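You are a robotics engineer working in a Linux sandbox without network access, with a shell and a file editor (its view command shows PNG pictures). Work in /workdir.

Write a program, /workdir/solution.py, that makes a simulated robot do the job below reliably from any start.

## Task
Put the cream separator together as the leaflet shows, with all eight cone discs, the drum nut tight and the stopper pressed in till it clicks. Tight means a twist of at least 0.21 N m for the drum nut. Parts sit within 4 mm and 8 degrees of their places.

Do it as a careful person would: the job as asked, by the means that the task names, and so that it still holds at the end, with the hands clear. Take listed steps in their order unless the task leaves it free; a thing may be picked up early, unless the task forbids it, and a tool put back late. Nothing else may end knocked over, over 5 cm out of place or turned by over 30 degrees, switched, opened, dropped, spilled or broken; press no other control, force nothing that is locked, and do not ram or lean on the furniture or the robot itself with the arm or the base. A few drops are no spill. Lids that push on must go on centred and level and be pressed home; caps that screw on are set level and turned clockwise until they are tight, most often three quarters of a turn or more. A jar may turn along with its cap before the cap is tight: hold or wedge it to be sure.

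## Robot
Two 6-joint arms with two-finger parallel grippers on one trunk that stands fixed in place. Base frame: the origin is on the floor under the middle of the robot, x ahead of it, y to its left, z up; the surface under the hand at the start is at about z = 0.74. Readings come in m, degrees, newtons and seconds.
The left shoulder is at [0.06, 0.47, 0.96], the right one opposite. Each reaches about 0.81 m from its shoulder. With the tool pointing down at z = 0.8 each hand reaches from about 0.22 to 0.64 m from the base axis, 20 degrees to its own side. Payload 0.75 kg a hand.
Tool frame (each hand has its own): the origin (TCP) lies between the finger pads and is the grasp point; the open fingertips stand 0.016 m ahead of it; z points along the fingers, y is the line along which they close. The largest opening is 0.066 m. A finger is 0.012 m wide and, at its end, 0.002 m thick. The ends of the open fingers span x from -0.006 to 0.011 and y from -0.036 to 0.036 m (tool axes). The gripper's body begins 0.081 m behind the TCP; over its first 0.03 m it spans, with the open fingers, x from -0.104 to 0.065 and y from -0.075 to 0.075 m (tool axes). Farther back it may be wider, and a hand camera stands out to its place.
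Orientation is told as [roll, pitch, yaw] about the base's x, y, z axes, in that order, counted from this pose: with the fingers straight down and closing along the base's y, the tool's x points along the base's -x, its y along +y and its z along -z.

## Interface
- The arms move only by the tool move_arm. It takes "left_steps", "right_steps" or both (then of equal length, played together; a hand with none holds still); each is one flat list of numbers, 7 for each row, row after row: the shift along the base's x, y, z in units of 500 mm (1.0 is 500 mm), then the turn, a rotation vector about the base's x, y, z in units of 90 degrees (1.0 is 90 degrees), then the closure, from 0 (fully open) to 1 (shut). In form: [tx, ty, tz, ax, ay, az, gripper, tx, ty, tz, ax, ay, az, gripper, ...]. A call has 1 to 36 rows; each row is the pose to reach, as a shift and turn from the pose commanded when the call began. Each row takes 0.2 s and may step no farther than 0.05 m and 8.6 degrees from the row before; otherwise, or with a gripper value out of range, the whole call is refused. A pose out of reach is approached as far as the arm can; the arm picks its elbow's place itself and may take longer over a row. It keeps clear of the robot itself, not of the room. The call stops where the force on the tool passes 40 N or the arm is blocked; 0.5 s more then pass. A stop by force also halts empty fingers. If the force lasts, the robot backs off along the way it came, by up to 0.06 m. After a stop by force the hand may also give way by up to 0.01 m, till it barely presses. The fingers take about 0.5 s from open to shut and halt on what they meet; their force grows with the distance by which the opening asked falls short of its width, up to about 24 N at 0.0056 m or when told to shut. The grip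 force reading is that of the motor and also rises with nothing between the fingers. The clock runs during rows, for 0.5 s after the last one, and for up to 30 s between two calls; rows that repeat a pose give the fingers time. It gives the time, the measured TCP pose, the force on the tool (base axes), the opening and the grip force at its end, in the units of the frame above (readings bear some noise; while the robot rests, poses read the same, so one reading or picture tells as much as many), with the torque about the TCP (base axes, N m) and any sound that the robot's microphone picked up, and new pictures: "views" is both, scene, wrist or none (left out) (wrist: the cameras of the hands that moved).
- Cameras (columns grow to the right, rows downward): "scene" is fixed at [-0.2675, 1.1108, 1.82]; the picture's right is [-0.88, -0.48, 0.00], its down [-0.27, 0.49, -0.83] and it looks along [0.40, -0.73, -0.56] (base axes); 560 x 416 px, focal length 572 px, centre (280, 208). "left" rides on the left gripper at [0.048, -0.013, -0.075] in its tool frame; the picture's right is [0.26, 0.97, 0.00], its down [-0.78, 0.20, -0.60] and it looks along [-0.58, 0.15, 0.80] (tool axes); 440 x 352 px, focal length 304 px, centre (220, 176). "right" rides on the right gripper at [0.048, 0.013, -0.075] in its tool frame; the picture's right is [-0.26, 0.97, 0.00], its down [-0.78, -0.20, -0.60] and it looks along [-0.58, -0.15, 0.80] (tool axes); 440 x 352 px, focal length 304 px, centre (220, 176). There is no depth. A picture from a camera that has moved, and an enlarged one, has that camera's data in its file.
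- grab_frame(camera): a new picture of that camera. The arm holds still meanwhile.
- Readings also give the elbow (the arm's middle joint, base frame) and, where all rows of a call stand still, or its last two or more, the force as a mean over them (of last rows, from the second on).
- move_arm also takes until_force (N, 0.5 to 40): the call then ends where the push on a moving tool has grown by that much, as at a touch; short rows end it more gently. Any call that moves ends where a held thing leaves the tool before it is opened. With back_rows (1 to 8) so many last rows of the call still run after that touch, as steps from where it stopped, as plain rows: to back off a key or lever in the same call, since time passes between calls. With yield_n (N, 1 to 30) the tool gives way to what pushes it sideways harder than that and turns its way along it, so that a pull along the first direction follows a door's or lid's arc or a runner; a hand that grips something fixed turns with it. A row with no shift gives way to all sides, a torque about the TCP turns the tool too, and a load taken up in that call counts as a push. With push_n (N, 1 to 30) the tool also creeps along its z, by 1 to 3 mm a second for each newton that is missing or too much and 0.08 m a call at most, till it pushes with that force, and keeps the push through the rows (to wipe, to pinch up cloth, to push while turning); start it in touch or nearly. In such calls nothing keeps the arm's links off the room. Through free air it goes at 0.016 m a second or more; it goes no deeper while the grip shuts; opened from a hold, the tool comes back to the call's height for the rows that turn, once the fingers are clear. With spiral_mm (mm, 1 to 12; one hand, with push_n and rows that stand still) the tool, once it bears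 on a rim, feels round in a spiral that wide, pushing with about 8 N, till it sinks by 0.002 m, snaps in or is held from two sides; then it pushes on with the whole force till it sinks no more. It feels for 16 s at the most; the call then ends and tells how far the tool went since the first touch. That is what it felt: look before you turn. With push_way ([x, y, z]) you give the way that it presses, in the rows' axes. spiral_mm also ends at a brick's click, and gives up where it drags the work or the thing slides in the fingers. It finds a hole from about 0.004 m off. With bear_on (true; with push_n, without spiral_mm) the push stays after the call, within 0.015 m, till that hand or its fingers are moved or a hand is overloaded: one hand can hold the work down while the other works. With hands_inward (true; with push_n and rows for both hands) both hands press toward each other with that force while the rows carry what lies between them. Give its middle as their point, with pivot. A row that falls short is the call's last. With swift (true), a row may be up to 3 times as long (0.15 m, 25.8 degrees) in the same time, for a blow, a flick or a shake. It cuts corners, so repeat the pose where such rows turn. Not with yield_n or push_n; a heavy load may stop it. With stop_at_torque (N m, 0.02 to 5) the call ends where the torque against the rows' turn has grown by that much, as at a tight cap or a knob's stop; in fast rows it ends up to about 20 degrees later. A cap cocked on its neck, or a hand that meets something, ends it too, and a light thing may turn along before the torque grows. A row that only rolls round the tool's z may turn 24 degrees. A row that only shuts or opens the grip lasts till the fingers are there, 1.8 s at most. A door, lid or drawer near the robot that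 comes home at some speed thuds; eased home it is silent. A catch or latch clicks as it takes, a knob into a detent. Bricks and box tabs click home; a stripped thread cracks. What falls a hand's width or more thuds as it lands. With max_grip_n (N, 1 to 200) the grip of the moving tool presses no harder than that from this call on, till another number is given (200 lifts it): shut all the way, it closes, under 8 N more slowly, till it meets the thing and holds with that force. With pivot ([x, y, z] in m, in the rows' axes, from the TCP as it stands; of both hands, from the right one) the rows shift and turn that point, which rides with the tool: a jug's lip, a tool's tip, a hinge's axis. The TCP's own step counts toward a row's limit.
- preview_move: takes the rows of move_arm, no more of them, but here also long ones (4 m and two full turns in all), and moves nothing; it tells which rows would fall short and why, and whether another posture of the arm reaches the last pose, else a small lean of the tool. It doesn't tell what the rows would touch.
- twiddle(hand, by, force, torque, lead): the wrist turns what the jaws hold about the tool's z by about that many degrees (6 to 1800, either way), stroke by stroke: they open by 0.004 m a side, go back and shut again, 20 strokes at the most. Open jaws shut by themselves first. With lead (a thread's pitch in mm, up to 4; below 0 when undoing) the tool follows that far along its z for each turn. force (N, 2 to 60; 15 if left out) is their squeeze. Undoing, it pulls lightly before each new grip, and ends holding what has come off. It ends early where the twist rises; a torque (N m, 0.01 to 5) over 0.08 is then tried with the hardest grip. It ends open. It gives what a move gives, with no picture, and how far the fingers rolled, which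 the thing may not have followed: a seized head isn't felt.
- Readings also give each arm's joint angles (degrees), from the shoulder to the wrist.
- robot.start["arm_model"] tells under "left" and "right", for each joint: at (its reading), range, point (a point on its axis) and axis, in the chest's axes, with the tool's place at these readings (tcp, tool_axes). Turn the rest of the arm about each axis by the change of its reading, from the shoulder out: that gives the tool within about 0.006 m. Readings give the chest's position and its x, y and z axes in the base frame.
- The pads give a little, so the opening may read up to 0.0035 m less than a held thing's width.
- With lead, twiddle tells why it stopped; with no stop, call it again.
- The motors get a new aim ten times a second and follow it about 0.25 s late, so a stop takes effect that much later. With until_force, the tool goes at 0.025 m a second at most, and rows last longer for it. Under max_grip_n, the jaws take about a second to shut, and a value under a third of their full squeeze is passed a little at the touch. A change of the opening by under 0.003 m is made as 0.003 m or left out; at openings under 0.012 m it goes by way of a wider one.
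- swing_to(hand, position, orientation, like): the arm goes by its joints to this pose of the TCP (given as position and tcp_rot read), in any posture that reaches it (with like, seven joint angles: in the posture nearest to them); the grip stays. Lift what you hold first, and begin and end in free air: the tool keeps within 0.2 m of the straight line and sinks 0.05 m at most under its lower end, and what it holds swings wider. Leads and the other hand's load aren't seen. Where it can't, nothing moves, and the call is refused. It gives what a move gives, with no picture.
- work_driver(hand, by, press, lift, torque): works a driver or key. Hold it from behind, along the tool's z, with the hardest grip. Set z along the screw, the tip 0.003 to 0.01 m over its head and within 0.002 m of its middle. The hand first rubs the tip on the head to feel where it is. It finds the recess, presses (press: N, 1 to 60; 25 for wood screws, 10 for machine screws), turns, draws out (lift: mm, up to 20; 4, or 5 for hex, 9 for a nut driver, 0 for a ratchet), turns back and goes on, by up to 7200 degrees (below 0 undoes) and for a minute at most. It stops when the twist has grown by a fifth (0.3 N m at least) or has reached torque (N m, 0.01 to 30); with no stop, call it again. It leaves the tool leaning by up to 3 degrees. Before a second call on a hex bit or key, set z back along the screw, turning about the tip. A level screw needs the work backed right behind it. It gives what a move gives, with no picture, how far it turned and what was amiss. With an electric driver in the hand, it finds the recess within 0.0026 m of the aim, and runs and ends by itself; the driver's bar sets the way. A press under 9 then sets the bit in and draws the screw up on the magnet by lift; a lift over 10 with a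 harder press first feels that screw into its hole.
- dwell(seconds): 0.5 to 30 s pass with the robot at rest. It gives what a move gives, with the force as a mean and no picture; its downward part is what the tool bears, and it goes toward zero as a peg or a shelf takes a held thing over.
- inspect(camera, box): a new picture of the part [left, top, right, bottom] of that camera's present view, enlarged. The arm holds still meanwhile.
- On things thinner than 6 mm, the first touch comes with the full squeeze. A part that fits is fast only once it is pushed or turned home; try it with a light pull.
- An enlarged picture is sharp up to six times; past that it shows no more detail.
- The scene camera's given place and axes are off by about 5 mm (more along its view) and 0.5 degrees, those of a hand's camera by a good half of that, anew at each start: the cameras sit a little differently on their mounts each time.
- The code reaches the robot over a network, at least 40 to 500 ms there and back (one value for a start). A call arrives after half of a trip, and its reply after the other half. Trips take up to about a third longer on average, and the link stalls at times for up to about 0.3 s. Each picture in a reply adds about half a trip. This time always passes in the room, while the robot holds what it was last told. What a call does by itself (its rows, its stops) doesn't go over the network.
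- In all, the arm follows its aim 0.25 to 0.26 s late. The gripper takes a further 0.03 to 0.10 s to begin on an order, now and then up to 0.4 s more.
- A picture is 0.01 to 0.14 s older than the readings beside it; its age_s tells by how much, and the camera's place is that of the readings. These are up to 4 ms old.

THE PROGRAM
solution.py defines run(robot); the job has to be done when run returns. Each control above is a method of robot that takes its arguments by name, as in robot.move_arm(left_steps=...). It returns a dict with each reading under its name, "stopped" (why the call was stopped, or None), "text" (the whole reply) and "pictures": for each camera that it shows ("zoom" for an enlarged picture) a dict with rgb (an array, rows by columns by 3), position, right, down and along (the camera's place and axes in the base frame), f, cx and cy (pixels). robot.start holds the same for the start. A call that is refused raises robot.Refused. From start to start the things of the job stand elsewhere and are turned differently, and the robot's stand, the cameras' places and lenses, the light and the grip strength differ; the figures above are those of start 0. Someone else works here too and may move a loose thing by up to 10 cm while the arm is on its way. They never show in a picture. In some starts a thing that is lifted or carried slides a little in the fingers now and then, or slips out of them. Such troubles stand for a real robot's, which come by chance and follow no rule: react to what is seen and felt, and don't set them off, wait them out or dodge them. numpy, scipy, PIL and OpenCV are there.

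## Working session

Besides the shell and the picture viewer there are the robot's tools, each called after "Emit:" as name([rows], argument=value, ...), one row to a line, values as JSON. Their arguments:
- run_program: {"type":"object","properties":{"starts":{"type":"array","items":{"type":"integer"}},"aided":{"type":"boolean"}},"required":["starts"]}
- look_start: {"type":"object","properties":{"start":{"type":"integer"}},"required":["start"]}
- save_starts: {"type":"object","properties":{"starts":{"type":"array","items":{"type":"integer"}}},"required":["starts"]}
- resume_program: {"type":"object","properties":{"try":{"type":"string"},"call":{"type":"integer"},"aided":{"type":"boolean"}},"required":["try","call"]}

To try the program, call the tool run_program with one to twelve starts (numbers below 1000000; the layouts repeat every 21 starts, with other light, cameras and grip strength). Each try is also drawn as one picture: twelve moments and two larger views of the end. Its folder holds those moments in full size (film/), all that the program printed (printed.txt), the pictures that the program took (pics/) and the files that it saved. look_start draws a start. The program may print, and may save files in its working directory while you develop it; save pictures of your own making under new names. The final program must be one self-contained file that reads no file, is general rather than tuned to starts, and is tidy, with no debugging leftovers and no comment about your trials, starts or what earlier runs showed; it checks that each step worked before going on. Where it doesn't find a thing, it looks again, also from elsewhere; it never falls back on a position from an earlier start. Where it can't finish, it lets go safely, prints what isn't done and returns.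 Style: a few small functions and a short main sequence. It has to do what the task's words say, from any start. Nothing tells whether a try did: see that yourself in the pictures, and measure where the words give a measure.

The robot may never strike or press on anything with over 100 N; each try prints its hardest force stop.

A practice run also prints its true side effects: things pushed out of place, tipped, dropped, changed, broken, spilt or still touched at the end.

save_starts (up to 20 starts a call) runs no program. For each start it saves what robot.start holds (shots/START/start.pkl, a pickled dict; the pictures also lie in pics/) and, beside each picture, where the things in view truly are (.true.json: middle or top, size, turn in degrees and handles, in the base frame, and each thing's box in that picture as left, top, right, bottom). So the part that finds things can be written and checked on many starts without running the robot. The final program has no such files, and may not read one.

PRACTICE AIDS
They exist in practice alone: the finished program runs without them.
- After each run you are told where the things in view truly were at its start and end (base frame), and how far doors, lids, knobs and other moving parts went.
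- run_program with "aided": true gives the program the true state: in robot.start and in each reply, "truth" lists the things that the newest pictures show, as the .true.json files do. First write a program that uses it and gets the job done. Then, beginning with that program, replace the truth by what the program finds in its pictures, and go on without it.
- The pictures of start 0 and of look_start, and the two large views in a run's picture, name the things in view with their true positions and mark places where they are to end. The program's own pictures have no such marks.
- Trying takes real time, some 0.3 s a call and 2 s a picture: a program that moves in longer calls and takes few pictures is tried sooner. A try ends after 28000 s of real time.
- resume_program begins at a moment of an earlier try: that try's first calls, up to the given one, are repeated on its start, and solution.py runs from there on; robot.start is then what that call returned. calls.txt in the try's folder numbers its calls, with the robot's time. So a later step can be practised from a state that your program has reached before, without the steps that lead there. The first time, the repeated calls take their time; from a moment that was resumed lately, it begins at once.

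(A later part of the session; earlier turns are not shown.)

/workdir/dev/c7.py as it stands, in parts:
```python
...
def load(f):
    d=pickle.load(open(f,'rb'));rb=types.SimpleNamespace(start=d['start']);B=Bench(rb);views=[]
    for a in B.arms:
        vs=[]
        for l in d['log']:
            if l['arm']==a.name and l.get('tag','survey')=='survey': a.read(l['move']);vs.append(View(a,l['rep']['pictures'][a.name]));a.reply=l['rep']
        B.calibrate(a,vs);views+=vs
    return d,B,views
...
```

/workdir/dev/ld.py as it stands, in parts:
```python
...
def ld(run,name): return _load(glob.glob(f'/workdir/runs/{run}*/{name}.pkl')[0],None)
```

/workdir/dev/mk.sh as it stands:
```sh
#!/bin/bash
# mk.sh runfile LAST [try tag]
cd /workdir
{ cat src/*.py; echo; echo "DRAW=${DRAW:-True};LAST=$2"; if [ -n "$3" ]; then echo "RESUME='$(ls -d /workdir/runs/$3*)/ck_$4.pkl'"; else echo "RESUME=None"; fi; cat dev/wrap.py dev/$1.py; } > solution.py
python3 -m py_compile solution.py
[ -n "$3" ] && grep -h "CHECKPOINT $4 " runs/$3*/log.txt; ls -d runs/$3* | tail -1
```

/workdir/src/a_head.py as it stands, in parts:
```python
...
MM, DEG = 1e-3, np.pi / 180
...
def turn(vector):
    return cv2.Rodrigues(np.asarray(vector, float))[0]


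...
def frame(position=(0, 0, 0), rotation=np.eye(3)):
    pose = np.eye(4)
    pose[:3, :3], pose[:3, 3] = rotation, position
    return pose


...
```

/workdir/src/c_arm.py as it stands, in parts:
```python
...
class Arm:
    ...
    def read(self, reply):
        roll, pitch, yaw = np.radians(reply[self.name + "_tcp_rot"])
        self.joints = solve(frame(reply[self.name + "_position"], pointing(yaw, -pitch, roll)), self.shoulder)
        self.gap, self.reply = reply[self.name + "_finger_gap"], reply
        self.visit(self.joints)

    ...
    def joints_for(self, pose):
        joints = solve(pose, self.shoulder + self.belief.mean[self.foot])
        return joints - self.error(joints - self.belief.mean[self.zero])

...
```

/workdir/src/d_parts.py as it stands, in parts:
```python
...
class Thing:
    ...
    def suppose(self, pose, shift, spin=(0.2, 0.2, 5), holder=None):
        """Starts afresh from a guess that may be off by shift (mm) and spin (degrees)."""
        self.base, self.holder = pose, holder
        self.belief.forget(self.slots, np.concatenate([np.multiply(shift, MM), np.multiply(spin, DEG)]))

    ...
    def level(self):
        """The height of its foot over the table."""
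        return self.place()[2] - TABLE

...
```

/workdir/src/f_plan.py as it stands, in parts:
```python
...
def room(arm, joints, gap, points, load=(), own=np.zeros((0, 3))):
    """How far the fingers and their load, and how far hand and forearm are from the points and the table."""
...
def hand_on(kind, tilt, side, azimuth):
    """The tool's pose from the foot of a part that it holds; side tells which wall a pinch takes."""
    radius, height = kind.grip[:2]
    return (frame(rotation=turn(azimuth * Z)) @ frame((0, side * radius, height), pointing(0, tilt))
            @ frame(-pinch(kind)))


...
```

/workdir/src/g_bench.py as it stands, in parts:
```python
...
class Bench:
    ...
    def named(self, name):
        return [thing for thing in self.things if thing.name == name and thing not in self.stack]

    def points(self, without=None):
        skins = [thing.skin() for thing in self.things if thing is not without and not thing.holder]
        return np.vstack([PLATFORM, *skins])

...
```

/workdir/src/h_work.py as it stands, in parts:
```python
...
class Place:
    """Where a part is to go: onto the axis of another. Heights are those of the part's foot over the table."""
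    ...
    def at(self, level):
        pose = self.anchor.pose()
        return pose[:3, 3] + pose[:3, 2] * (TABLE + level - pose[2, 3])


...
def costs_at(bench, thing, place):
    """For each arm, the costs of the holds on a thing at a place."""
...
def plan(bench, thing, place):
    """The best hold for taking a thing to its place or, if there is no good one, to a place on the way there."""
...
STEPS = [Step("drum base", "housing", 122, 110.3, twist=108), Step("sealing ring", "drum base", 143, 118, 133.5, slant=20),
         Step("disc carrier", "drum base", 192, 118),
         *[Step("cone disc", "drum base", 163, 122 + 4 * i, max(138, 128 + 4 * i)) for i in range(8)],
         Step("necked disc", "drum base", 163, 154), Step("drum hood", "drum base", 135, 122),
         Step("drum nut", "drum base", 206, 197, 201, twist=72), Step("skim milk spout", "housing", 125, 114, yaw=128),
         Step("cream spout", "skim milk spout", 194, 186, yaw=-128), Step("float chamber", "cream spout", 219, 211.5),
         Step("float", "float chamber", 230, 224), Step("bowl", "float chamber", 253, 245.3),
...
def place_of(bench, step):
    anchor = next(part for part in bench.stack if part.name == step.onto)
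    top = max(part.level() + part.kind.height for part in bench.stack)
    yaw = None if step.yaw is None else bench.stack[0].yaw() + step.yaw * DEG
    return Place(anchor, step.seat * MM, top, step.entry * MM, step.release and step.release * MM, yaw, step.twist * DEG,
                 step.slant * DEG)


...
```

View /workdir/dev/m2.png

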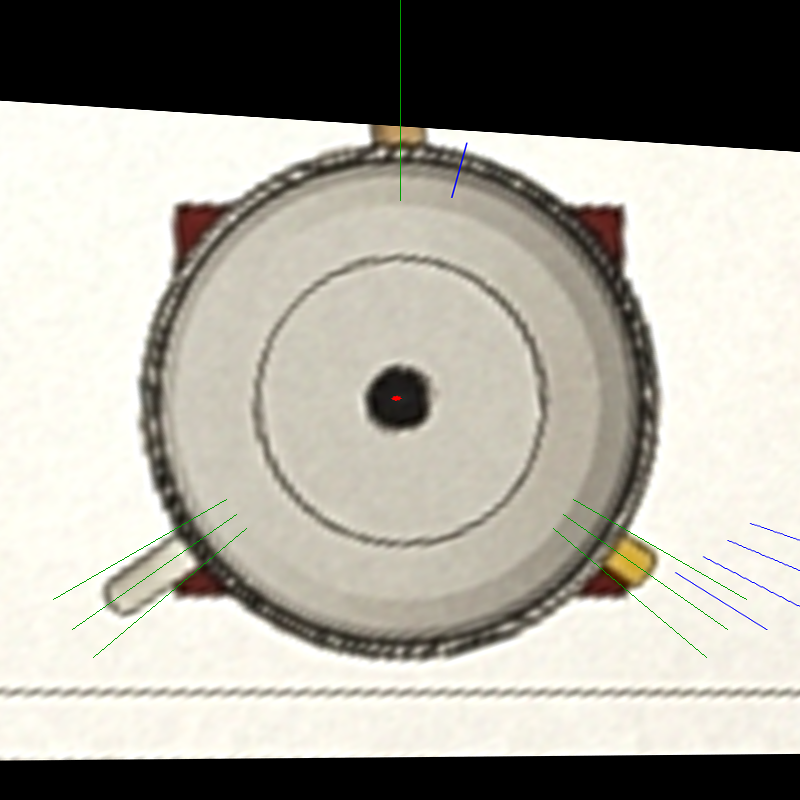

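```bash
cd /workdir; grep -l "left the tool" runs/*/log.txt runs/*/printed.txt 2>/dev/null; for f in $(grep -l "left the tool" runs/*/log.txt); do grep -B9 -A3 -m1 "left the tool" $f | cut -c1-200; done; grep -c TROUBLE runs/*/log.txt | grep -v ":0"; grep -h TROUBLE runs/*/log.txt
```

```text
runs/014_start0/log.txt
[51]   grip 29.8 -> 30.0 0.1 moved [-0.01  0.2  -0.3 ]
[52]   straight to z 116.3 err [ 0.97 -0.51  0.6 ] F [1.4, 0.6, 3.3] gap 30.0
[56]   settle [ 1.07 -0.49  0.59] -> [ 0.28 -0.58  0.3 ] rot [ 0.07 -0.41  0.03] calls 4 F [4.9, 8.0, -3.5]
[57]   straight to z 78.3 err [-0.92 -0.82  1.63] F [-0.8, 2.1, 4.1] gap 30.0
[61]   settle [-0.9  -0.74  1.61] -> [ 0.28 -0.08  0.34] rot [-0.19  0.34 -0.23] calls 4 F [-6.1, -7.5, 1.2]
[62]   look right sup 0.65 size 848 sur 0 ch [ 0.03 -0.12  0.06  0.06  0.03  0.8 ] drum base rel [-216.74   53.77   -0.19] lean [-0.19 -0.12] | disc:0.41/183/0
[62]      truth [0.257, -0.197, 0.787] [0.74, 0.835] yaw -101.0 tilt 0 est [0.2573, -0.1965, 0.7873]
[64]   settle [0.72 0.28 0.44] -> [0.09 0.04 0.76] rot [-0.38  0.42 -0.13] calls 2 F [-1.5, -2.1, 0.3]
[65]   grip 0.0 -> 13.1 23.5 moved [-0.1 -0.1  0.1]
[66] STOPPED stopped in row 10 (right hand): the held thing left the tool; the commanded pose is now the measured one
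[66]   straight to z 143.1 err [-0.82 -2.06 -4.46] F [2.1, 1.3, 1.5] gap 0.0
[67]   look right sup 0.13 size 580 sur 29 ch [-7.78 -0.09 -2.26  0.82  0.67 -0.09] drum base rel [-217.76   51.     59.55] lean [0.12 0.41] | hous:0.64/104/1
[67]      truth [0.263, -0.202, 0.787] [0.74, 0.835] yaw -93.0 tilt 0 est [0.2564, -0.1988, 0.847]
runs/016_start0/log.txt:1
runs/017_start0/log.txt:1
runs/019_start0/log.txt:2
[272] TROUBLE the disc carrier does not sit well in the hand
[124] TROUBLE the sealing ring does not sit well in the hand
[282] TROUBLE the fingers missed the cone disc
[496] TROUBLE the cone disc is not where it was
```

```bash
cd /workdir; cat dev/ld.py; sed -i 's/yaw=128/yaw=125/; s/yaw=-128/yaw=-125/' src/h_work.py; cat > dev/dry.py <<'E'
import sys,time
exec(open('/workdir/dev/ld.py').read())
for tr in sys.argv[2:]:
    b=ld(tr,'ck_0');print('==',tr,'housing',b.stack[0].place().round(3).tolist())
    for i,step in enumerate(STEPS):
        place=place_of(b,step)
        thing=min(b.named(step.name),key=lambda part:np.linalg.norm(part.place()-b.right.shoulder))
        for k in range(4):
            if i<int(sys.argv[1]): pl=place
            else:
                try: h=plan(b,thing,place)
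                except Trouble as e: print(i,e,thing.place().round(2).tolist());pl=place
                else:
                    pl=h.place;print(i,step.name,thing.place()[:2].round(2).tolist(),h.arm.name,f'cost {h.cost:.1f} tilt {h.tilt/DEG:.0f} side {h.side} az {h.taking/DEG:.0f} {h.putting/DEG:.0f}','' if pl is place else f'via {pl.anchor.place()[:2].round(2).tolist()}')
            thing.suppose(frame(pl.at(pl.seat),turn((pl.yaw or 0)*Z)),(0,0,0));thing.stand=pl.anchor if pl.anchor.name==thing.kind.stand else None
            if pl is place: break
        b.stack.append(thing)
E
python3 dev/dry.py 13 023_start3 023_start4 016
```

```text
import glob,os,sys
os.chdir('/tmp')
src=''.join(open(f).read() for f in sorted(glob.glob('/workdir/src/*.py')))+'\nDRAW=False;LAST=0;RESUME=None\n'+open('/workdir/dev/wrap.py').read().replace("_L=open('log.txt','w')","_L=sys.stdout")
exec(src,globals())
def ld(run,name): return _load(glob.glob(f'/workdir/runs/{run}*/{name}.pkl')[0],None)Traceback (most recent call last):
  File "/workdir/dev/dry.py", line 4, in <module>
    b=ld(tr,'ck_0');print('==',tr,'housing',b.stack[0].place().round(3).tolist())
                                            ^^^^^^^
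AttributeError: 'tuple' object has no attribute 'stack'
```

```bash
cd /workdir; ls runs/*/ck_0.pkl; sed -i "s/b=ld(tr,'ck_0');/b=ld(tr,'ck_0')[0];/" dev/dry.py; python3 dev/dry.py 13 023_start3 023_start4 $(ls runs/*start0/ck_0.pkl | tail -1 | cut -d/ -f2) | grep -v "^\[0\]"
```

```text
runs/010_start0/ck_0.pkl
runs/016_start0/ck_0.pkl
runs/023_start3/ck_0.pkl
runs/023_start4/ck_0.pkl
== 023_start3 housing [0.522, -0.147, 0.74]
13 there is no way to take hold of the drum nut [0.64, -0.04, 0.74]
14 skim milk spout [0.32, -0.36] right cost 0.6 tilt -10 side -1 az 60 276 
15 cream spout [0.48, -0.33] right cost 0.6 tilt 0 side 1 az 276 96 
16 float chamber [0.47, -0.58] right cost 0.4 tilt 0 side -1 az 312 312 
17 there is no way to take hold of the float [0.53, 0.02, 0.74]
18 bowl [0.74, -0.61] right cost 1.1 tilt -20 side -1 az 216 288 
19 stopper [0.66, -0.3] right cost 1.0 tilt 38 side 1 az 60 36 
== 023_start4 housing [0.469, -0.249, 0.74]
13 drum nut [0.58, -0.32] right cost 2.0 tilt -20 side 1 az 312 336 
14 skim milk spout [0.27, -0.47] right cost 0.6 tilt 0 side 1 az 252 96 
15 cream spout [0.47, -0.43] right cost 0.5 tilt 0 side -1 az 336 276 
16 float chamber [0.4, -0.78] right cost 0.3 tilt 0 side -1 az 312 12 
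17 there is no way to take hold of the float [0.45, -0.06, 0.74]
18 bowl [0.61, -0.7] right cost 0.2 tilt 0 side -1 az 288 348 
19 stopper [0.61, -0.44] right cost 0.4 tilt 20 side 1 az 24 24 
== 016_start0 housing [0.474, -0.25, 0.74]
13 drum nut [0.59, -0.15] right cost 3.4 tilt 30 side 1 az 324 60 
14 skim milk spout [0.38, -0.51] right cost 0.4 tilt 0 side -1 az 12 0 
15 cream spout [0.69, -0.32] right cost 1.1 tilt 10 side -1 az 312 156 
16 float chamber [0.38, -0.82] right cost 0.3 tilt 0 side 1 az 312 48 
17 there is no way to take hold of the float [0.52, -0.02, 0.74]
18 bowl [0.64, -0.62] right cost 0.3 tilt 10 side -1 az 312 0 
19 stopper [0.56, -0.42] right cost 0.5 tilt 20 side 1 az 108 24 
```

```bash
cd /workdir; python3 - <<'E'
import pickle
s=pickle.load(open('shots/3/start.pkl','rb'))
for j in s['arm_model']['right']['joints'] if 'joints' in s['arm_model']['right'] else s['arm_model']['right'].items(): print(j)
E
grep -h "out of reach" runs/*/log.txt | cut -c1-330 | sort | uniq | head -8
cat > dev/t1.py <<'E'
exec(open('/workdir/dev/ld.py').read())
b=ld('023_start3','ck_0')[0]
for t in b.things: print(t.name,t.place().round(3).tolist(),end='; ')
t=b.named('drum nut')[0]
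c=costs_at(b,t,Place(t,t.level(),0))
for a in c: print(a.name,c[a].min(axis=(1,2)))
arm=b.right
for tilt in (45,50,55,60):
  pose=frame(t.place())@hand_on(t.kind,tilt*DEG,1,36*DEG);j=arm.joints_for(pose);print(tilt,j/DEG,[x*1000 for x in room(arm,j,.047,b.points(t))])
E
python3 dev/t1.py
```

```text
('at', [61.57, 22.93, 0.0, 60.86, 0.05, 97.43, 61.28])
('range', [[-175.0, 175.0], [-104.0, 70.0], [0.0, 0.0], [2.0, 178.0], [-175.0, 175.0], [-105.0, 126.0], [-175.0, 175.0]])
('point', [[0.06, -0.47, -0.0481], [0.06, -0.47, 0.0], [0.06, -0.47, 0.0], [0.1417, -0.319, 0.2531], [0.2364, -0.1441, 0.2747], [0.2837, -0.0567, 0.2856], [0.2826, -0.0587, 0.1808]])
('axis', [[0.0, 0.0, 1.0], [-0.8794, 0.4761, 0.0], [0.0, 0.0, 0.0], [-0.8794, 0.4761, 0.0], [0.4733, 0.8742, 0.1082], [-0.8794, 0.476, 0.0008], [-0.0109, -0.0184, -0.9998]])
('slides', [False, False, False, False, False, False, False])
('tcp', [0.2816, -0.0604, 0.0859])
('tool_axes', [[-0.9999, -0.0042, 0.0101], [-0.0044, 0.9998, -0.0183], [-0.0101, -0.0184, -0.9998]])
[639] TEXT right hand out of reach, approached as far as the arm can: row 11 (row 11: the arm is stretched; short by 0.005 m and 0.0 degrees) | right joints allow a turn about the tool's z of: [160.0, -180.0]
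housing [0.522, -0.147, 0.74]; bowl [0.742, -0.61, 0.74]; skim milk spout [0.323, -0.356, 0.74]; cream spout [0.482, -0.328, 0.739]; float chamber [0.473, -0.584, 0.74]; drum base [0.322, -0.11, 0.74]; drum hood [0.519, 0.154, 0.739]; sealing ring [0.333, -0.232, 0.751]; bar [0.333, -0.231, 0.74]; disc carrier [0.521, 0.263, 0.74]; necked disc [0.634, 0.173, 0.74]; cone disc [0.287, 0.263, 0.762]; peg [0.288, 0.263, 0.74]; cone disc [0.311, 0.006, 0.763]; peg [0.311, 0.006, 0.74]; cone disc [0.396, 0.014, 0.763]; peg [0.396, 0.014, 0.74]; cone disc [0.295, 0.177, 0.762]; peg [0.295, 0.178, 0.74]; cone disc [0.373, 0.27, 0.762]; peg [0.373, 0.271, 0.74]; cone disc [0.38, 0.185, 0.762]; peg [0.38, 0.185, 0.74]; cone disc [0.303, 0.092, 0.762]; peg [0.303, 0.092, 0.74]; cone disc [0.388, 0.1, 0.763]; peg [0.388, 0.1, 0.74]; float [0.528, 0.02, 0.74]; stopper [0.659, -0.299, 0.744]; block [0.659, -0.299, 0.74]; drum nut [0.64, -0.045, 0.74]; right [inf inf inf inf inf inf inf inf inf inf inf inf]
left [inf inf inf inf inf inf inf inf inf inf inf inf]
45 [35.5 66.7 47.3  0.4 21.5 -0.8] [array([33.2, 33.2, 20.7, 15.7, 21.9, 15.7]), array([ -3.2, -10.7,  15.6, -31.5,  -5.4])]
50 [35.5 65.2 53.5 -0.2 11.8 -0.1] [array([36.1, 35. , 16.5, 11.3, 20. , 11.3]), array([ -3.1, -13.2,   2.4, -31.2, -16.1])]
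55 [35.5 64.5 58.1 -6.   2.9  5.6] [array([38.7, 35.3, 12.3,  8.9, 16.1,  6.4]), array([ -3.9, -14.4,  -9.1, -31.5, -30.3])]
60 [  35.5   64.6   61.5 -176.3    7.1  176. ] [array([39.8, 35.3,  9.5,  4.9, 11. ,  0.6]), array([ -5.5, -22.5, -16.6, -31.1, -46.6])]
```

```bash
cd /workdir; DRAW=False dev/mk.sh r1 0
```

```text
runs/027_start7
```

Emit:
run_program(starts=[22,23,26,27,28,29,30,31,32], aided=true)

```text
start 22: the program crashed; ended at 109 s after 46 calls; force stops 0; side effects: none; picture: runs/028_start22/film.png
truly, at the start (base frame, m): drum base middle [0.342, -0.226, 0.787], turned 59.0 degrees; sealing ring middle [0.33, -0.401, 0.754], turned -92.0 degrees; disc carrier middle [0.686, -0.342, 0.769], turned -62.0 degrees; cone disc middle [0.323, 0.176, 0.771], turned -97.0 degrees; cone disc middle [0.313, 0.091, 0.771], turned -97.0 degrees; cone disc middle [0.302, 0.006, 0.771], turned -97.0 degrees; cone disc middle [0.292, -0.08, 0.771], turned -97.0 degrees; cone disc middle [0.408, 0.166, 0.771], turned -97.0 degrees; cone disc middle [0.398, 0.081, 0.771], turned -97.0 degrees; cone disc middle [0.388, -0.004, 0.771], turned -97.0 degrees; cone disc middle [0.378, -0.09, 0.771], turned -97.0 degrees; necked top disc middle [0.504, 0.044, 0.759], turned 164.0 degrees; drum hood middle [0.52, 0.186, 0.777], turned -91.0 degrees; skim milk spout middle [0.352, -0.569, 0.779], turned -91.0 degrees; cream spout middle [0.486, -0.491, 0.756], turned -83.0 degrees; milk float middle [0.53, -0.148, 0.749], turned -85.0 degrees
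truly, at the end (base frame, m): disc carrier middle [0.686, -0.342, 0.769], turned -62.0 degrees; cone disc middle [0.323, 0.176, 0.771], turned -97.0 degrees; cone disc middle [0.313, 0.091, 0.771], turned -97.0 degrees; cone disc middle [0.302, 0.006, 0.771], turned -97.0 degrees; cone disc middle [0.292, -0.08, 0.771], turned -97.0 degrees; cone disc middle [0.408, 0.166, 0.771], turned -97.0 degrees; cone disc middle [0.398, 0.081, 0.771], turned -97.0 degrees; cone disc middle [0.388, -0.004, 0.771], turned -97.0 degrees; cone disc middle [0.378, -0.09, 0.771], turned -97.0 degrees; necked top disc middle [0.504, 0.044, 0.759], turned 164.0 degrees; drum hood middle [0.52, 0.186, 0.777], turned -91.0 degrees; skim milk spout middle [0.352, -0.569, 0.779], turned -91.0 degrees; cream spout middle [0.486, -0.491, 0.756], turned -83.0 degrees; float chamber middle [0.342, -0.769, 0.76], turned -100.0 degrees; milk float middle [0.53, -0.148, 0.749], turned -85.0 degrees; milk tank middle [0.649, -0.79, 0.785], turned 169.0 degrees
Traceback (most recent call last):
  File "solution.py", line 1521, in run
    bench.survey();first=0
    ~~~~~~~~~~~~^^
  File "solution.py", line 986, in survey
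    raise Trouble(f"the {name} was not found")
<run_path>.Trouble: the cone disc was not found

start 23: the program ran to its end; ended at 92 s after 46 calls; force stops 0; side effects: none; picture: runs/028_start23/film.png
truly, at the start (base frame, m): drum base middle [0.341, 0.004, 0.787], turned -39.0 degrees; sealing ring middle [0.26, -0.132, 0.754], turned -63.0 degrees; disc carrier middle [0.544, 0.066, 0.769], turned 147.0 degrees; cone disc middle [0.28, 0.397, 0.771], turned -94.0 degrees; cone disc middle [0.275, 0.311, 0.771], turned -94.0 degrees; cone disc middle [0.269, 0.225, 0.771], turned -94.0 degrees; cone disc middle [0.263, 0.139, 0.771], turned -94.0 degrees; cone disc middle [0.366, 0.391, 0.771], turned -94.0 degrees; cone disc middle [0.36, 0.305, 0.771], turned -94.0 degrees; cone disc middle [0.355, 0.219, 0.771], turned -94.0 degrees; cone disc middle [0.349, 0.134, 0.771], turned -94.0 degrees; necked top disc middle [0.501, 0.335, 0.759], turned 169.0 degrees; drum hood middle [0.478, 0.207, 0.777], turned 137.0 degrees; skim milk spout middle [0.285, -0.318, 0.779], turned -97.0 degrees; cream spout middle [0.476, -0.224, 0.756], turned -102.0 degrees; float chamber middle [0.449, -0.445, 0.76], turned 170.0 degrees
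truly, at the end (base frame, m): drum base middle [0.341, 0.004, 0.787], turned -39.0 degrees; sealing ring middle [0.26, -0.132, 0.754], turned -63.0 degrees; disc carrier middle [0.544, 0.066, 0.769], turned 147.0 degrees; cone disc middle [0.28, 0.397, 0.771], turned -94.0 degrees; cone disc middle [0.275, 0.311, 0.771], turned -94.0 degrees; cone disc middle [0.269, 0.225, 0.771], turned -94.0 degrees; cone disc middle [0.263, 0.139, 0.771], turned -94.0 degrees; cone disc middle [0.366, 0.391, 0.771], turned -94.0 degrees; cone disc middle [0.36, 0.305, 0.771], turned -94.0 degrees; cone disc middle [0.355, 0.219, 0.771], turned -94.0 degrees; cone disc middle [0.349, 0.134, 0.771], turned -94.0 degrees; necked top disc middle [0.501, 0.335, 0.759], turned 169.0 degrees; drum hood middle [0.478, 0.207, 0.777], turned 137.0 degrees; skim milk spout middle [0.285, -0.318, 0.779], turned -97.0 degrees; cream spout middle [0.476, -0.224, 0.756], turned -102.0 degrees; float chamber middle [0.449, -0.445, 0.76], turned 170.0 degrees

start 26: the program ran to its end; ended at 96 s after 46 calls; force stops 0; side effects: none; picture: runs/028_start26/film.png
truly, at the start (base frame, m): drum base middle [0.333, -0.158, 0.787], turned 173.0 degrees; sealing ring middle [0.315, -0.269, 0.754], turned -83.0 degrees; disc carrier middle [0.63, -0.027, 0.769], turned -141.0 degrees; cone disc middle [0.299, 0.247, 0.771], turned -88.0 degrees; cone disc middle [0.302, 0.161, 0.771], turned -88.0 degrees; cone disc middle [0.305, 0.075, 0.771], turned -88.0 degrees; cone disc middle [0.308, -0.011, 0.771], turned -88.0 degrees; cone disc middle [0.385, 0.25, 0.771], turned -88.0 degrees; cone disc middle [0.388, 0.164, 0.771], turned -88.0 degrees; cone disc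 middle [0.391, 0.078, 0.771], turned -88.0 degrees; cone disc middle [0.394, -0.008, 0.771], turned -88.0 degrees; necked top disc middle [0.611, 0.083, 0.759], turned -138.0 degrees; drum hood middle [0.528, 0.243, 0.777], turned 42.0 degrees; skim milk spout middle [0.343, -0.425, 0.779], turned -103.0 degrees; cream spout middle [0.531, -0.449, 0.756], turned -128.0 degrees; float chamber middle [0.347, -0.714, 0.76], turned -51.0 degrees
truly, at the end (base frame, m): drum base middle [0.333, -0.158, 0.787], turned 173.0 degrees; sealing ring middle [0.315, -0.269, 0.754], turned -83.0 degrees; disc carrier middle [0.63, -0.027, 0.769], turned -141.0 degrees; cone disc middle [0.299, 0.247, 0.771], turned -88.0 degrees; cone disc middle [0.302, 0.161, 0.771], turned -88.0 degrees; cone disc middle [0.305, 0.075, 0.771], turned -88.0 degrees; cone disc middle [0.308, -0.011, 0.771], turned -88.0 degrees; cone disc middle [0.385, 0.25, 0.771], turned -88.0 degrees; cone disc middle [0.388, 0.164, 0.771], turned -88.0 degrees; cone disc middle [0.391, 0.078, 0.771], turned -88.0 degrees; cone disc middle [0.394, -0.008, 0.771], turned -88.0 degrees; necked top disc middle [0.611, 0.083, 0.759], turned -138.0 degrees; drum hood middle [0.528, 0.243, 0.777], turned 42.0 degrees; skim milk spout middle [0.343, -0.425, 0.779], turned -103.0 degrees; cream spout middle [0.531, -0.449, 0.756], turned -128.0 degrees; float chamber middle [0.347, -0.714, 0.76], turned -51.0 degrees

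start 27: the program ran to its end; ended at 111 s after 46 calls; force stops 0; side effects: none; picture: runs/028_start27/film.png
truly, at the start (base frame, m): drum base middle [0.326, -0.103, 0.787], turned -84.0 degrees; sealing ring middle [0.333, -0.22, 0.754], turned -104.0 degrees; disc carrier middle [0.588, -0.086, 0.769], turned 115.0 degrees; cone disc middle [0.247, 0.266, 0.771], turned -89.0 degrees; cone disc middle [0.248, 0.18, 0.771], turned -89.0 degrees; cone disc middle [0.249, 0.094, 0.771], turned -89.0 degrees; cone disc middle [0.251, 0.008, 0.771], turned -89.0 degrees; cone disc middle [0.333, 0.267, 0.771], turned -89.0 degrees; cone disc middle [0.334, 0.181, 0.771], turned -89.0 degrees; cone disc middle [0.335, 0.095, 0.771], turned -89.0 degrees; cone disc middle [0.337, 0.009, 0.771], turned -89.0 degrees; necked top disc middle [0.495, -0.014, 0.759], turned -1.0 degrees; drum hood middle [0.44, 0.189, 0.777], turned 71.0 degrees; skim milk spout middle [0.289, -0.422, 0.779], turned -66.0 degrees; cream spout middle [0.449, -0.359, 0.756], turned -88.0 degrees; float chamber middle [0.469, -0.621, 0.76], turned 59.0 degrees
truly, at the end (base frame, m): drum base middle [0.326, -0.103, 0.787], turned -84.0 degrees; sealing ring middle [0.333, -0.22, 0.754], turned -104.0 degrees; disc carrier middle [0.588, -0.086, 0.769], turned 115.0 degrees; cone disc middle [0.247, 0.266, 0.771], turned -89.0 degrees; cone disc middle [0.248, 0.18, 0.771], turned -89.0 degrees; cone disc middle [0.249, 0.094, 0.771], turned -89.0 degrees; cone disc middle [0.251, 0.008, 0.771], turned -89.0 degrees; cone disc middle [0.333, 0.267, 0.771], turned -89.0 degrees; cone disc middle [0.334, 0.181, 0.771], turned -89.0 degrees; cone disc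 middle [0.335, 0.095, 0.771], turned -89.0 degrees; cone disc middle [0.337, 0.009, 0.771], turned -89.0 degrees; necked top disc middle [0.495, -0.014, 0.759], turned -1.0 degrees; drum hood middle [0.44, 0.189, 0.777], turned 71.0 degrees; skim milk spout middle [0.289, -0.422, 0.779], turned -66.0 degrees; cream spout middle [0.449, -0.359, 0.756], turned -88.0 degrees; float chamber middle [0.469, -0.621, 0.76], turned 59.0 degrees

start 28: the program ran to its end; ended at 108 s after 46 calls; force stops 0; side effects: none; picture: runs/028_start28/film.png
truly, at the start (base frame, m): drum base middle [0.259, -0.193, 0.787], turned 4.0 degrees; sealing ring middle [0.297, -0.328, 0.754], turned -106.0 degrees; disc carrier middle [0.672, -0.29, 0.769], turned 58.0 degrees; cone disc middle [0.258, 0.212, 0.771], turned -88.0 degrees; cone disc middle [0.26, 0.126, 0.771], turned -88.0 degrees; cone disc middle [0.263, 0.04, 0.771], turned -88.0 degrees; cone disc middle [0.265, -0.046, 0.771], turned -88.0 degrees; cone disc middle [0.344, 0.215, 0.771], turned -88.0 degrees; cone disc middle [0.346, 0.129, 0.771], turned -88.0 degrees; cone disc middle [0.349, 0.043, 0.771], turned -88.0 degrees; cone disc middle [0.351, -0.043, 0.771], turned -88.0 degrees; necked top disc middle [0.449, 0.263, 0.759], turned -134.0 degrees; drum hood middle [0.464, -0.066, 0.777], turned -55.0 degrees; skim milk spout middle [0.28, -0.523, 0.779], turned -89.0 degrees; cream spout middle [0.471, -0.436, 0.756], turned -13.0 degrees; float chamber middle [0.421, -0.785, 0.76], turned 96.0 degrees
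truly, at the end (base frame, m): drum base middle [0.259, -0.193, 0.787], turned 4.0 degrees; sealing ring middle [0.297, -0.328, 0.754], turned -106.0 degrees; disc carrier middle [0.672, -0.29, 0.769], turned 58.0 degrees; cone disc middle [0.258, 0.212, 0.771], turned -88.0 degrees; cone disc middle [0.26, 0.126, 0.771], turned -88.0 degrees; cone disc middle [0.263, 0.04, 0.771], turned -88.0 degrees; cone disc middle [0.265, -0.046, 0.771], turned -88.0 degrees; cone disc middle [0.344, 0.215, 0.771], turned -88.0 degrees; cone disc middle [0.346, 0.129, 0.771], turned -88.0 degrees; cone disc middle [0.349, 0.043, 0.771], turned -88.0 degrees; cone disc middle [0.351, -0.043, 0.771], turned -88.0 degrees; necked top disc middle [0.449, 0.263, 0.759], turned -134.0 degrees; drum hood middle [0.464, -0.066, 0.777], turned -55.0 degrees; skim milk spout middle [0.28, -0.523, 0.779], turned -89.0 degrees; cream spout middle [0.471, -0.436, 0.756], turned -13.0 degrees; float chamber middle [0.421, -0.785, 0.76], turned 96.0 degrees

start 29: the program ran to its end; ended at 91 s after 46 calls; force stops 0; side effects: none; picture: runs/028_start29/film.png
truly, at the start (base frame, m): drum base middle [0.315, -0.116, 0.787], turned -99.0 degrees; sealing ring middle [0.271, -0.215, 0.754], turned -88.0 degrees; disc carrier middle [0.632, -0.179, 0.769], turned -62.0 degrees; cone disc middle [0.248, 0.249, 0.771], turned -89.0 degrees; cone disc middle [0.249, 0.163, 0.771], turned -89.0 degrees; cone disc middle [0.251, 0.077, 0.771], turned -89.0 degrees; cone disc middle [0.334, 0.251, 0.771], turned -89.0 degrees; cone disc middle [0.335, 0.165, 0.771], turned -89.0 degrees; cone disc middle [0.337, 0.079, 0.771], turned -89.0 degrees; cone disc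 middle [0.339, -0.007, 0.771], turned -89.0 degrees; necked top disc middle [0.556, 0.006, 0.759], turned -94.0 degrees; drum hood middle [0.487, 0.137, 0.777], turned -108.0 degrees; skim milk spout middle [0.278, -0.362, 0.779], turned -91.0 degrees; cream spout middle [0.435, -0.373, 0.756], turned -82.0 degrees; float chamber middle [0.39, -0.578, 0.76], turned -34.0 degrees; milk float middle [0.599, 0.128, 0.749], turned -141.0 degrees
truly, at the end (base frame, m): drum base middle [0.315, -0.116, 0.787], turned -99.0 degrees; sealing ring middle [0.271, -0.215, 0.754], turned -88.0 degrees; disc carrier middle [0.632, -0.179, 0.769], turned -62.0 degrees; cone disc middle [0.248, 0.249, 0.771], turned -89.0 degrees; cone disc middle [0.249, 0.163, 0.771], turned -89.0 degrees; cone disc middle [0.251, 0.077, 0.771], turned -89.0 degrees; cone disc middle [0.253, -0.009, 0.771], turned -89.0 degrees; cone disc middle [0.334, 0.251, 0.771], turned -89.0 degrees; cone disc middle [0.335, 0.165, 0.771], turned -89.0 degrees; cone disc middle [0.337, 0.079, 0.771], turned -89.0 degrees; cone disc middle [0.339, -0.007, 0.771], turned -89.0 degrees; necked top disc middle [0.556, 0.006, 0.759], turned -94.0 degrees; drum hood middle [0.487, 0.137, 0.777], turned -108.0 degrees; skim milk spout middle [0.278, -0.362, 0.779], turned -91.0 degrees; cream spout middle [0.435, -0.373, 0.756], turned -82.0 degrees; float chamber middle [0.39, -0.578, 0.76], turned -34.0 degrees

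start 30: the program crashed; ended at 106 s after 46 calls; force stops 0; side effects: none; picture: runs/028_start30/film.png
truly, at the start (base frame, m): drum base middle [0.316, -0.115, 0.787], turned -155.0 degrees; sealing ring middle [0.384, -0.252, 0.754], turned -73.0 degrees; disc carrier middle [0.675, -0.261, 0.769], turned 102.0 degrees; cone disc middle [0.308, 0.262, 0.771], turned -90.0 degrees; cone disc middle [0.308, 0.176, 0.771], turned -90.0 degrees; cone disc middle [0.308, 0.09, 0.771], turned -90.0 degrees; cone disc middle [0.309, 0.004, 0.771], turned -90.0 degrees; cone disc middle [0.394, 0.263, 0.771], turned -90.0 degrees; cone disc middle [0.394, 0.177, 0.771], turned -90.0 degrees; cone disc middle [0.394, 0.091, 0.771], turned -90.0 degrees; cone disc middle [0.395, 0.005, 0.771], turned -90.0 degrees; necked top disc middle [0.562, 0.011, 0.759], turned -43.0 degrees; drum hood middle [0.659, 0.136, 0.777], turned 51.0 degrees; skim milk spout middle [0.352, -0.429, 0.779], turned -87.0 degrees; cream spout middle [0.553, -0.396, 0.756], turned -81.0 degrees; float chamber middle [0.392, -0.621, 0.76], turned 13.0 degrees
truly, at the end (base frame, m): drum base middle [0.316, -0.115, 0.787], turned -155.0 degrees; sealing ring middle [0.384, -0.252, 0.754], turned -73.0 degrees; cone disc middle [0.308, 0.262, 0.771], turned -90.0 degrees; cone disc middle [0.308, 0.176, 0.771], turned -90.0 degrees; cone disc middle [0.308, 0.09, 0.771], turned -90.0 degrees; cone disc middle [0.309, 0.004, 0.771], turned -90.0 degrees; cone disc middle [0.394, 0.263, 0.771], turned -90.0 degrees; cone disc middle [0.394, 0.177, 0.771], turned -90.0 degrees; cone disc middle [0.394, 0.091, 0.771], turned -90.0 degrees; cone disc middle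 [0.395, 0.005, 0.771], turned -90.0 degrees; necked top disc middle [0.562, 0.011, 0.759], turned -43.0 degrees; drum hood middle [0.659, 0.136, 0.777], turned 51.0 degrees; skim milk spout middle [0.352, -0.429, 0.779], turned -87.0 degrees; cream spout middle [0.553, -0.396, 0.756], turned -81.0 degrees; float chamber middle [0.392, -0.621, 0.76], turned 13.0 degrees; milk float middle [0.584, 0.242, 0.749], turned -77.0 degrees
Traceback (most recent call last):
  File "solution.py", line 1521, in run
    bench.survey();first=0
    ~~~~~~~~~~~~^^
  File "solution.py", line 986, in survey
    raise Trouble(f"the {name} was not found")
<run_path>.Trouble: the stopper was not found

start 31: the program ran to its end; ended at 92 s after 46 calls; force stops 0; side effects: none; picture: runs/028_start31/film.png
truly, at the start (base frame, m): drum base middle [0.29, -0.007, 0.787], turned -144.0 degrees; sealing ring middle [0.342, -0.119, 0.754], turned -90.0 degrees; disc carrier middle [0.59, 0.064, 0.769], turned 10.0 degrees; cone disc middle [0.288, 0.375, 0.771], turned -94.0 degrees; cone disc middle [0.281, 0.289, 0.771], turned -94.0 degrees; cone disc middle [0.275, 0.204, 0.771], turned -94.0 degrees; cone disc middle [0.268, 0.118, 0.771], turned -94.0 degrees; cone disc middle [0.373, 0.369, 0.771], turned -94.0 degrees; cone disc middle [0.367, 0.283, 0.771], turned -94.0 degrees; cone disc middle [0.361, 0.197, 0.771], turned -94.0 degrees; cone disc middle [0.354, 0.111, 0.771], turned -94.0 degrees; necked top disc middle [0.573, 0.311, 0.759], turned 114.0 degrees; drum hood middle [0.474, 0.282, 0.777], turned -111.0 degrees; skim milk spout middle [0.285, -0.319, 0.779], turned -101.0 degrees; cream spout middle [0.532, -0.284, 0.756], turned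 -85.0 degrees; float chamber middle [0.414, -0.53, 0.76], turned 134.0 degrees
truly, at the end (base frame, m): drum base middle [0.29, -0.007, 0.787], turned -144.0 degrees; sealing ring middle [0.342, -0.119, 0.754], turned -90.0 degrees; disc carrier middle [0.59, 0.064, 0.769], turned 10.0 degrees; cone disc middle [0.288, 0.375, 0.771], turned -94.0 degrees; cone disc middle [0.281, 0.289, 0.771], turned -94.0 degrees; cone disc middle [0.275, 0.204, 0.771], turned -94.0 degrees; cone disc middle [0.268, 0.118, 0.771], turned -94.0 degrees; cone disc middle [0.373, 0.369, 0.771], turned -94.0 degrees; cone disc middle [0.367, 0.283, 0.771], turned -94.0 degrees; cone disc middle [0.361, 0.197, 0.771], turned -94.0 degrees; cone disc middle [0.354, 0.111, 0.771], turned -94.0 degrees; necked top disc middle [0.573, 0.311, 0.759], turned 114.0 degrees; drum hood middle [0.474, 0.282, 0.777], turned -111.0 degrees; skim milk spout middle [0.285, -0.319, 0.779], turned -101.0 degrees; cream spout middle [0.532, -0.284, 0.756], turned -85.0 degrees; float chamber middle [0.414, -0.53, 0.76], turned 134.0 degrees

start 32: the program ran to its end; ended at 93 s after 46 calls; force stops 0; side effects: none; picture: runs/028_start32/film.png
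truly, at the start (base frame, m): drum base middle [0.276, -0.302, 0.787], turned -77.0 degrees; sealing ring middle [0.276, -0.447, 0.754], turned -89.0 degrees; disc carrier middle [0.589, -0.208, 0.769], turned -119.0 degrees; cone disc middle [0.287, 0.069, 0.771], turned -89.0 degrees; cone disc middle [0.288, -0.017, 0.771], turned -89.0 degrees; cone disc middle [0.29, -0.103, 0.771], turned -89.0 degrees; cone disc middle [0.292, -0.189, 0.771], turned -89.0 degrees; cone disc middle [0.373, 0.071, 0.771], turned -89.0 degrees; cone disc middle [0.374, -0.015, 0.771], turned -89.0 degrees; cone disc middle [0.376, -0.101, 0.771], turned -89.0 degrees; cone disc middle [0.378, -0.187, 0.771], turned -89.0 degrees; necked top disc middle [0.627, -0.412, 0.759], turned 122.0 degrees; drum hood middle [0.317, 0.186, 0.777], turned -174.0 degrees; skim milk spout middle [0.293, -0.593, 0.779], turned -85.0 degrees; cream spout middle [0.455, -0.576, 0.756], turned -87.0 degrees; float chamber middle [0.349, -0.791, 0.76], turned 91.0 degrees
truly, at the end (base frame, m): drum base middle [0.276, -0.302, 0.787], turned -77.0 degrees; sealing ring middle [0.276, -0.447, 0.754], turned -89.0 degrees; disc carrier middle [0.589, -0.208, 0.769], turned -119.0 degrees; cone disc middle [0.287, 0.069, 0.771], turned -89.0 degrees; cone disc middle [0.288, -0.017, 0.771], turned -89.0 degrees; cone disc middle [0.29, -0.103, 0.771], turned -89.0 degrees; cone disc middle [0.292, -0.189, 0.771], turned -89.0 degrees; cone disc middle [0.373, 0.071, 0.771], turned -89.0 degrees; cone disc middle [0.374, -0.015, 0.771], turned -89.0 degrees; cone disc middle [0.376, -0.101, 0.771], turned -89.0 degrees; cone disc middle [0.378, -0.187, 0.771], turned -89.0 degrees; necked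 top disc middle [0.627, -0.412, 0.759], turned 122.0 degrees; drum hood middle [0.317, 0.186, 0.777], turned -174.0 degrees; skim milk spout middle [0.293, -0.593, 0.779], turned -85.0 degrees; cream spout middle [0.455, -0.576, 0.756], turned -87.0 degrees; float chamber middle [0.349, -0.791, 0.76], turned 91.0 degrees
```

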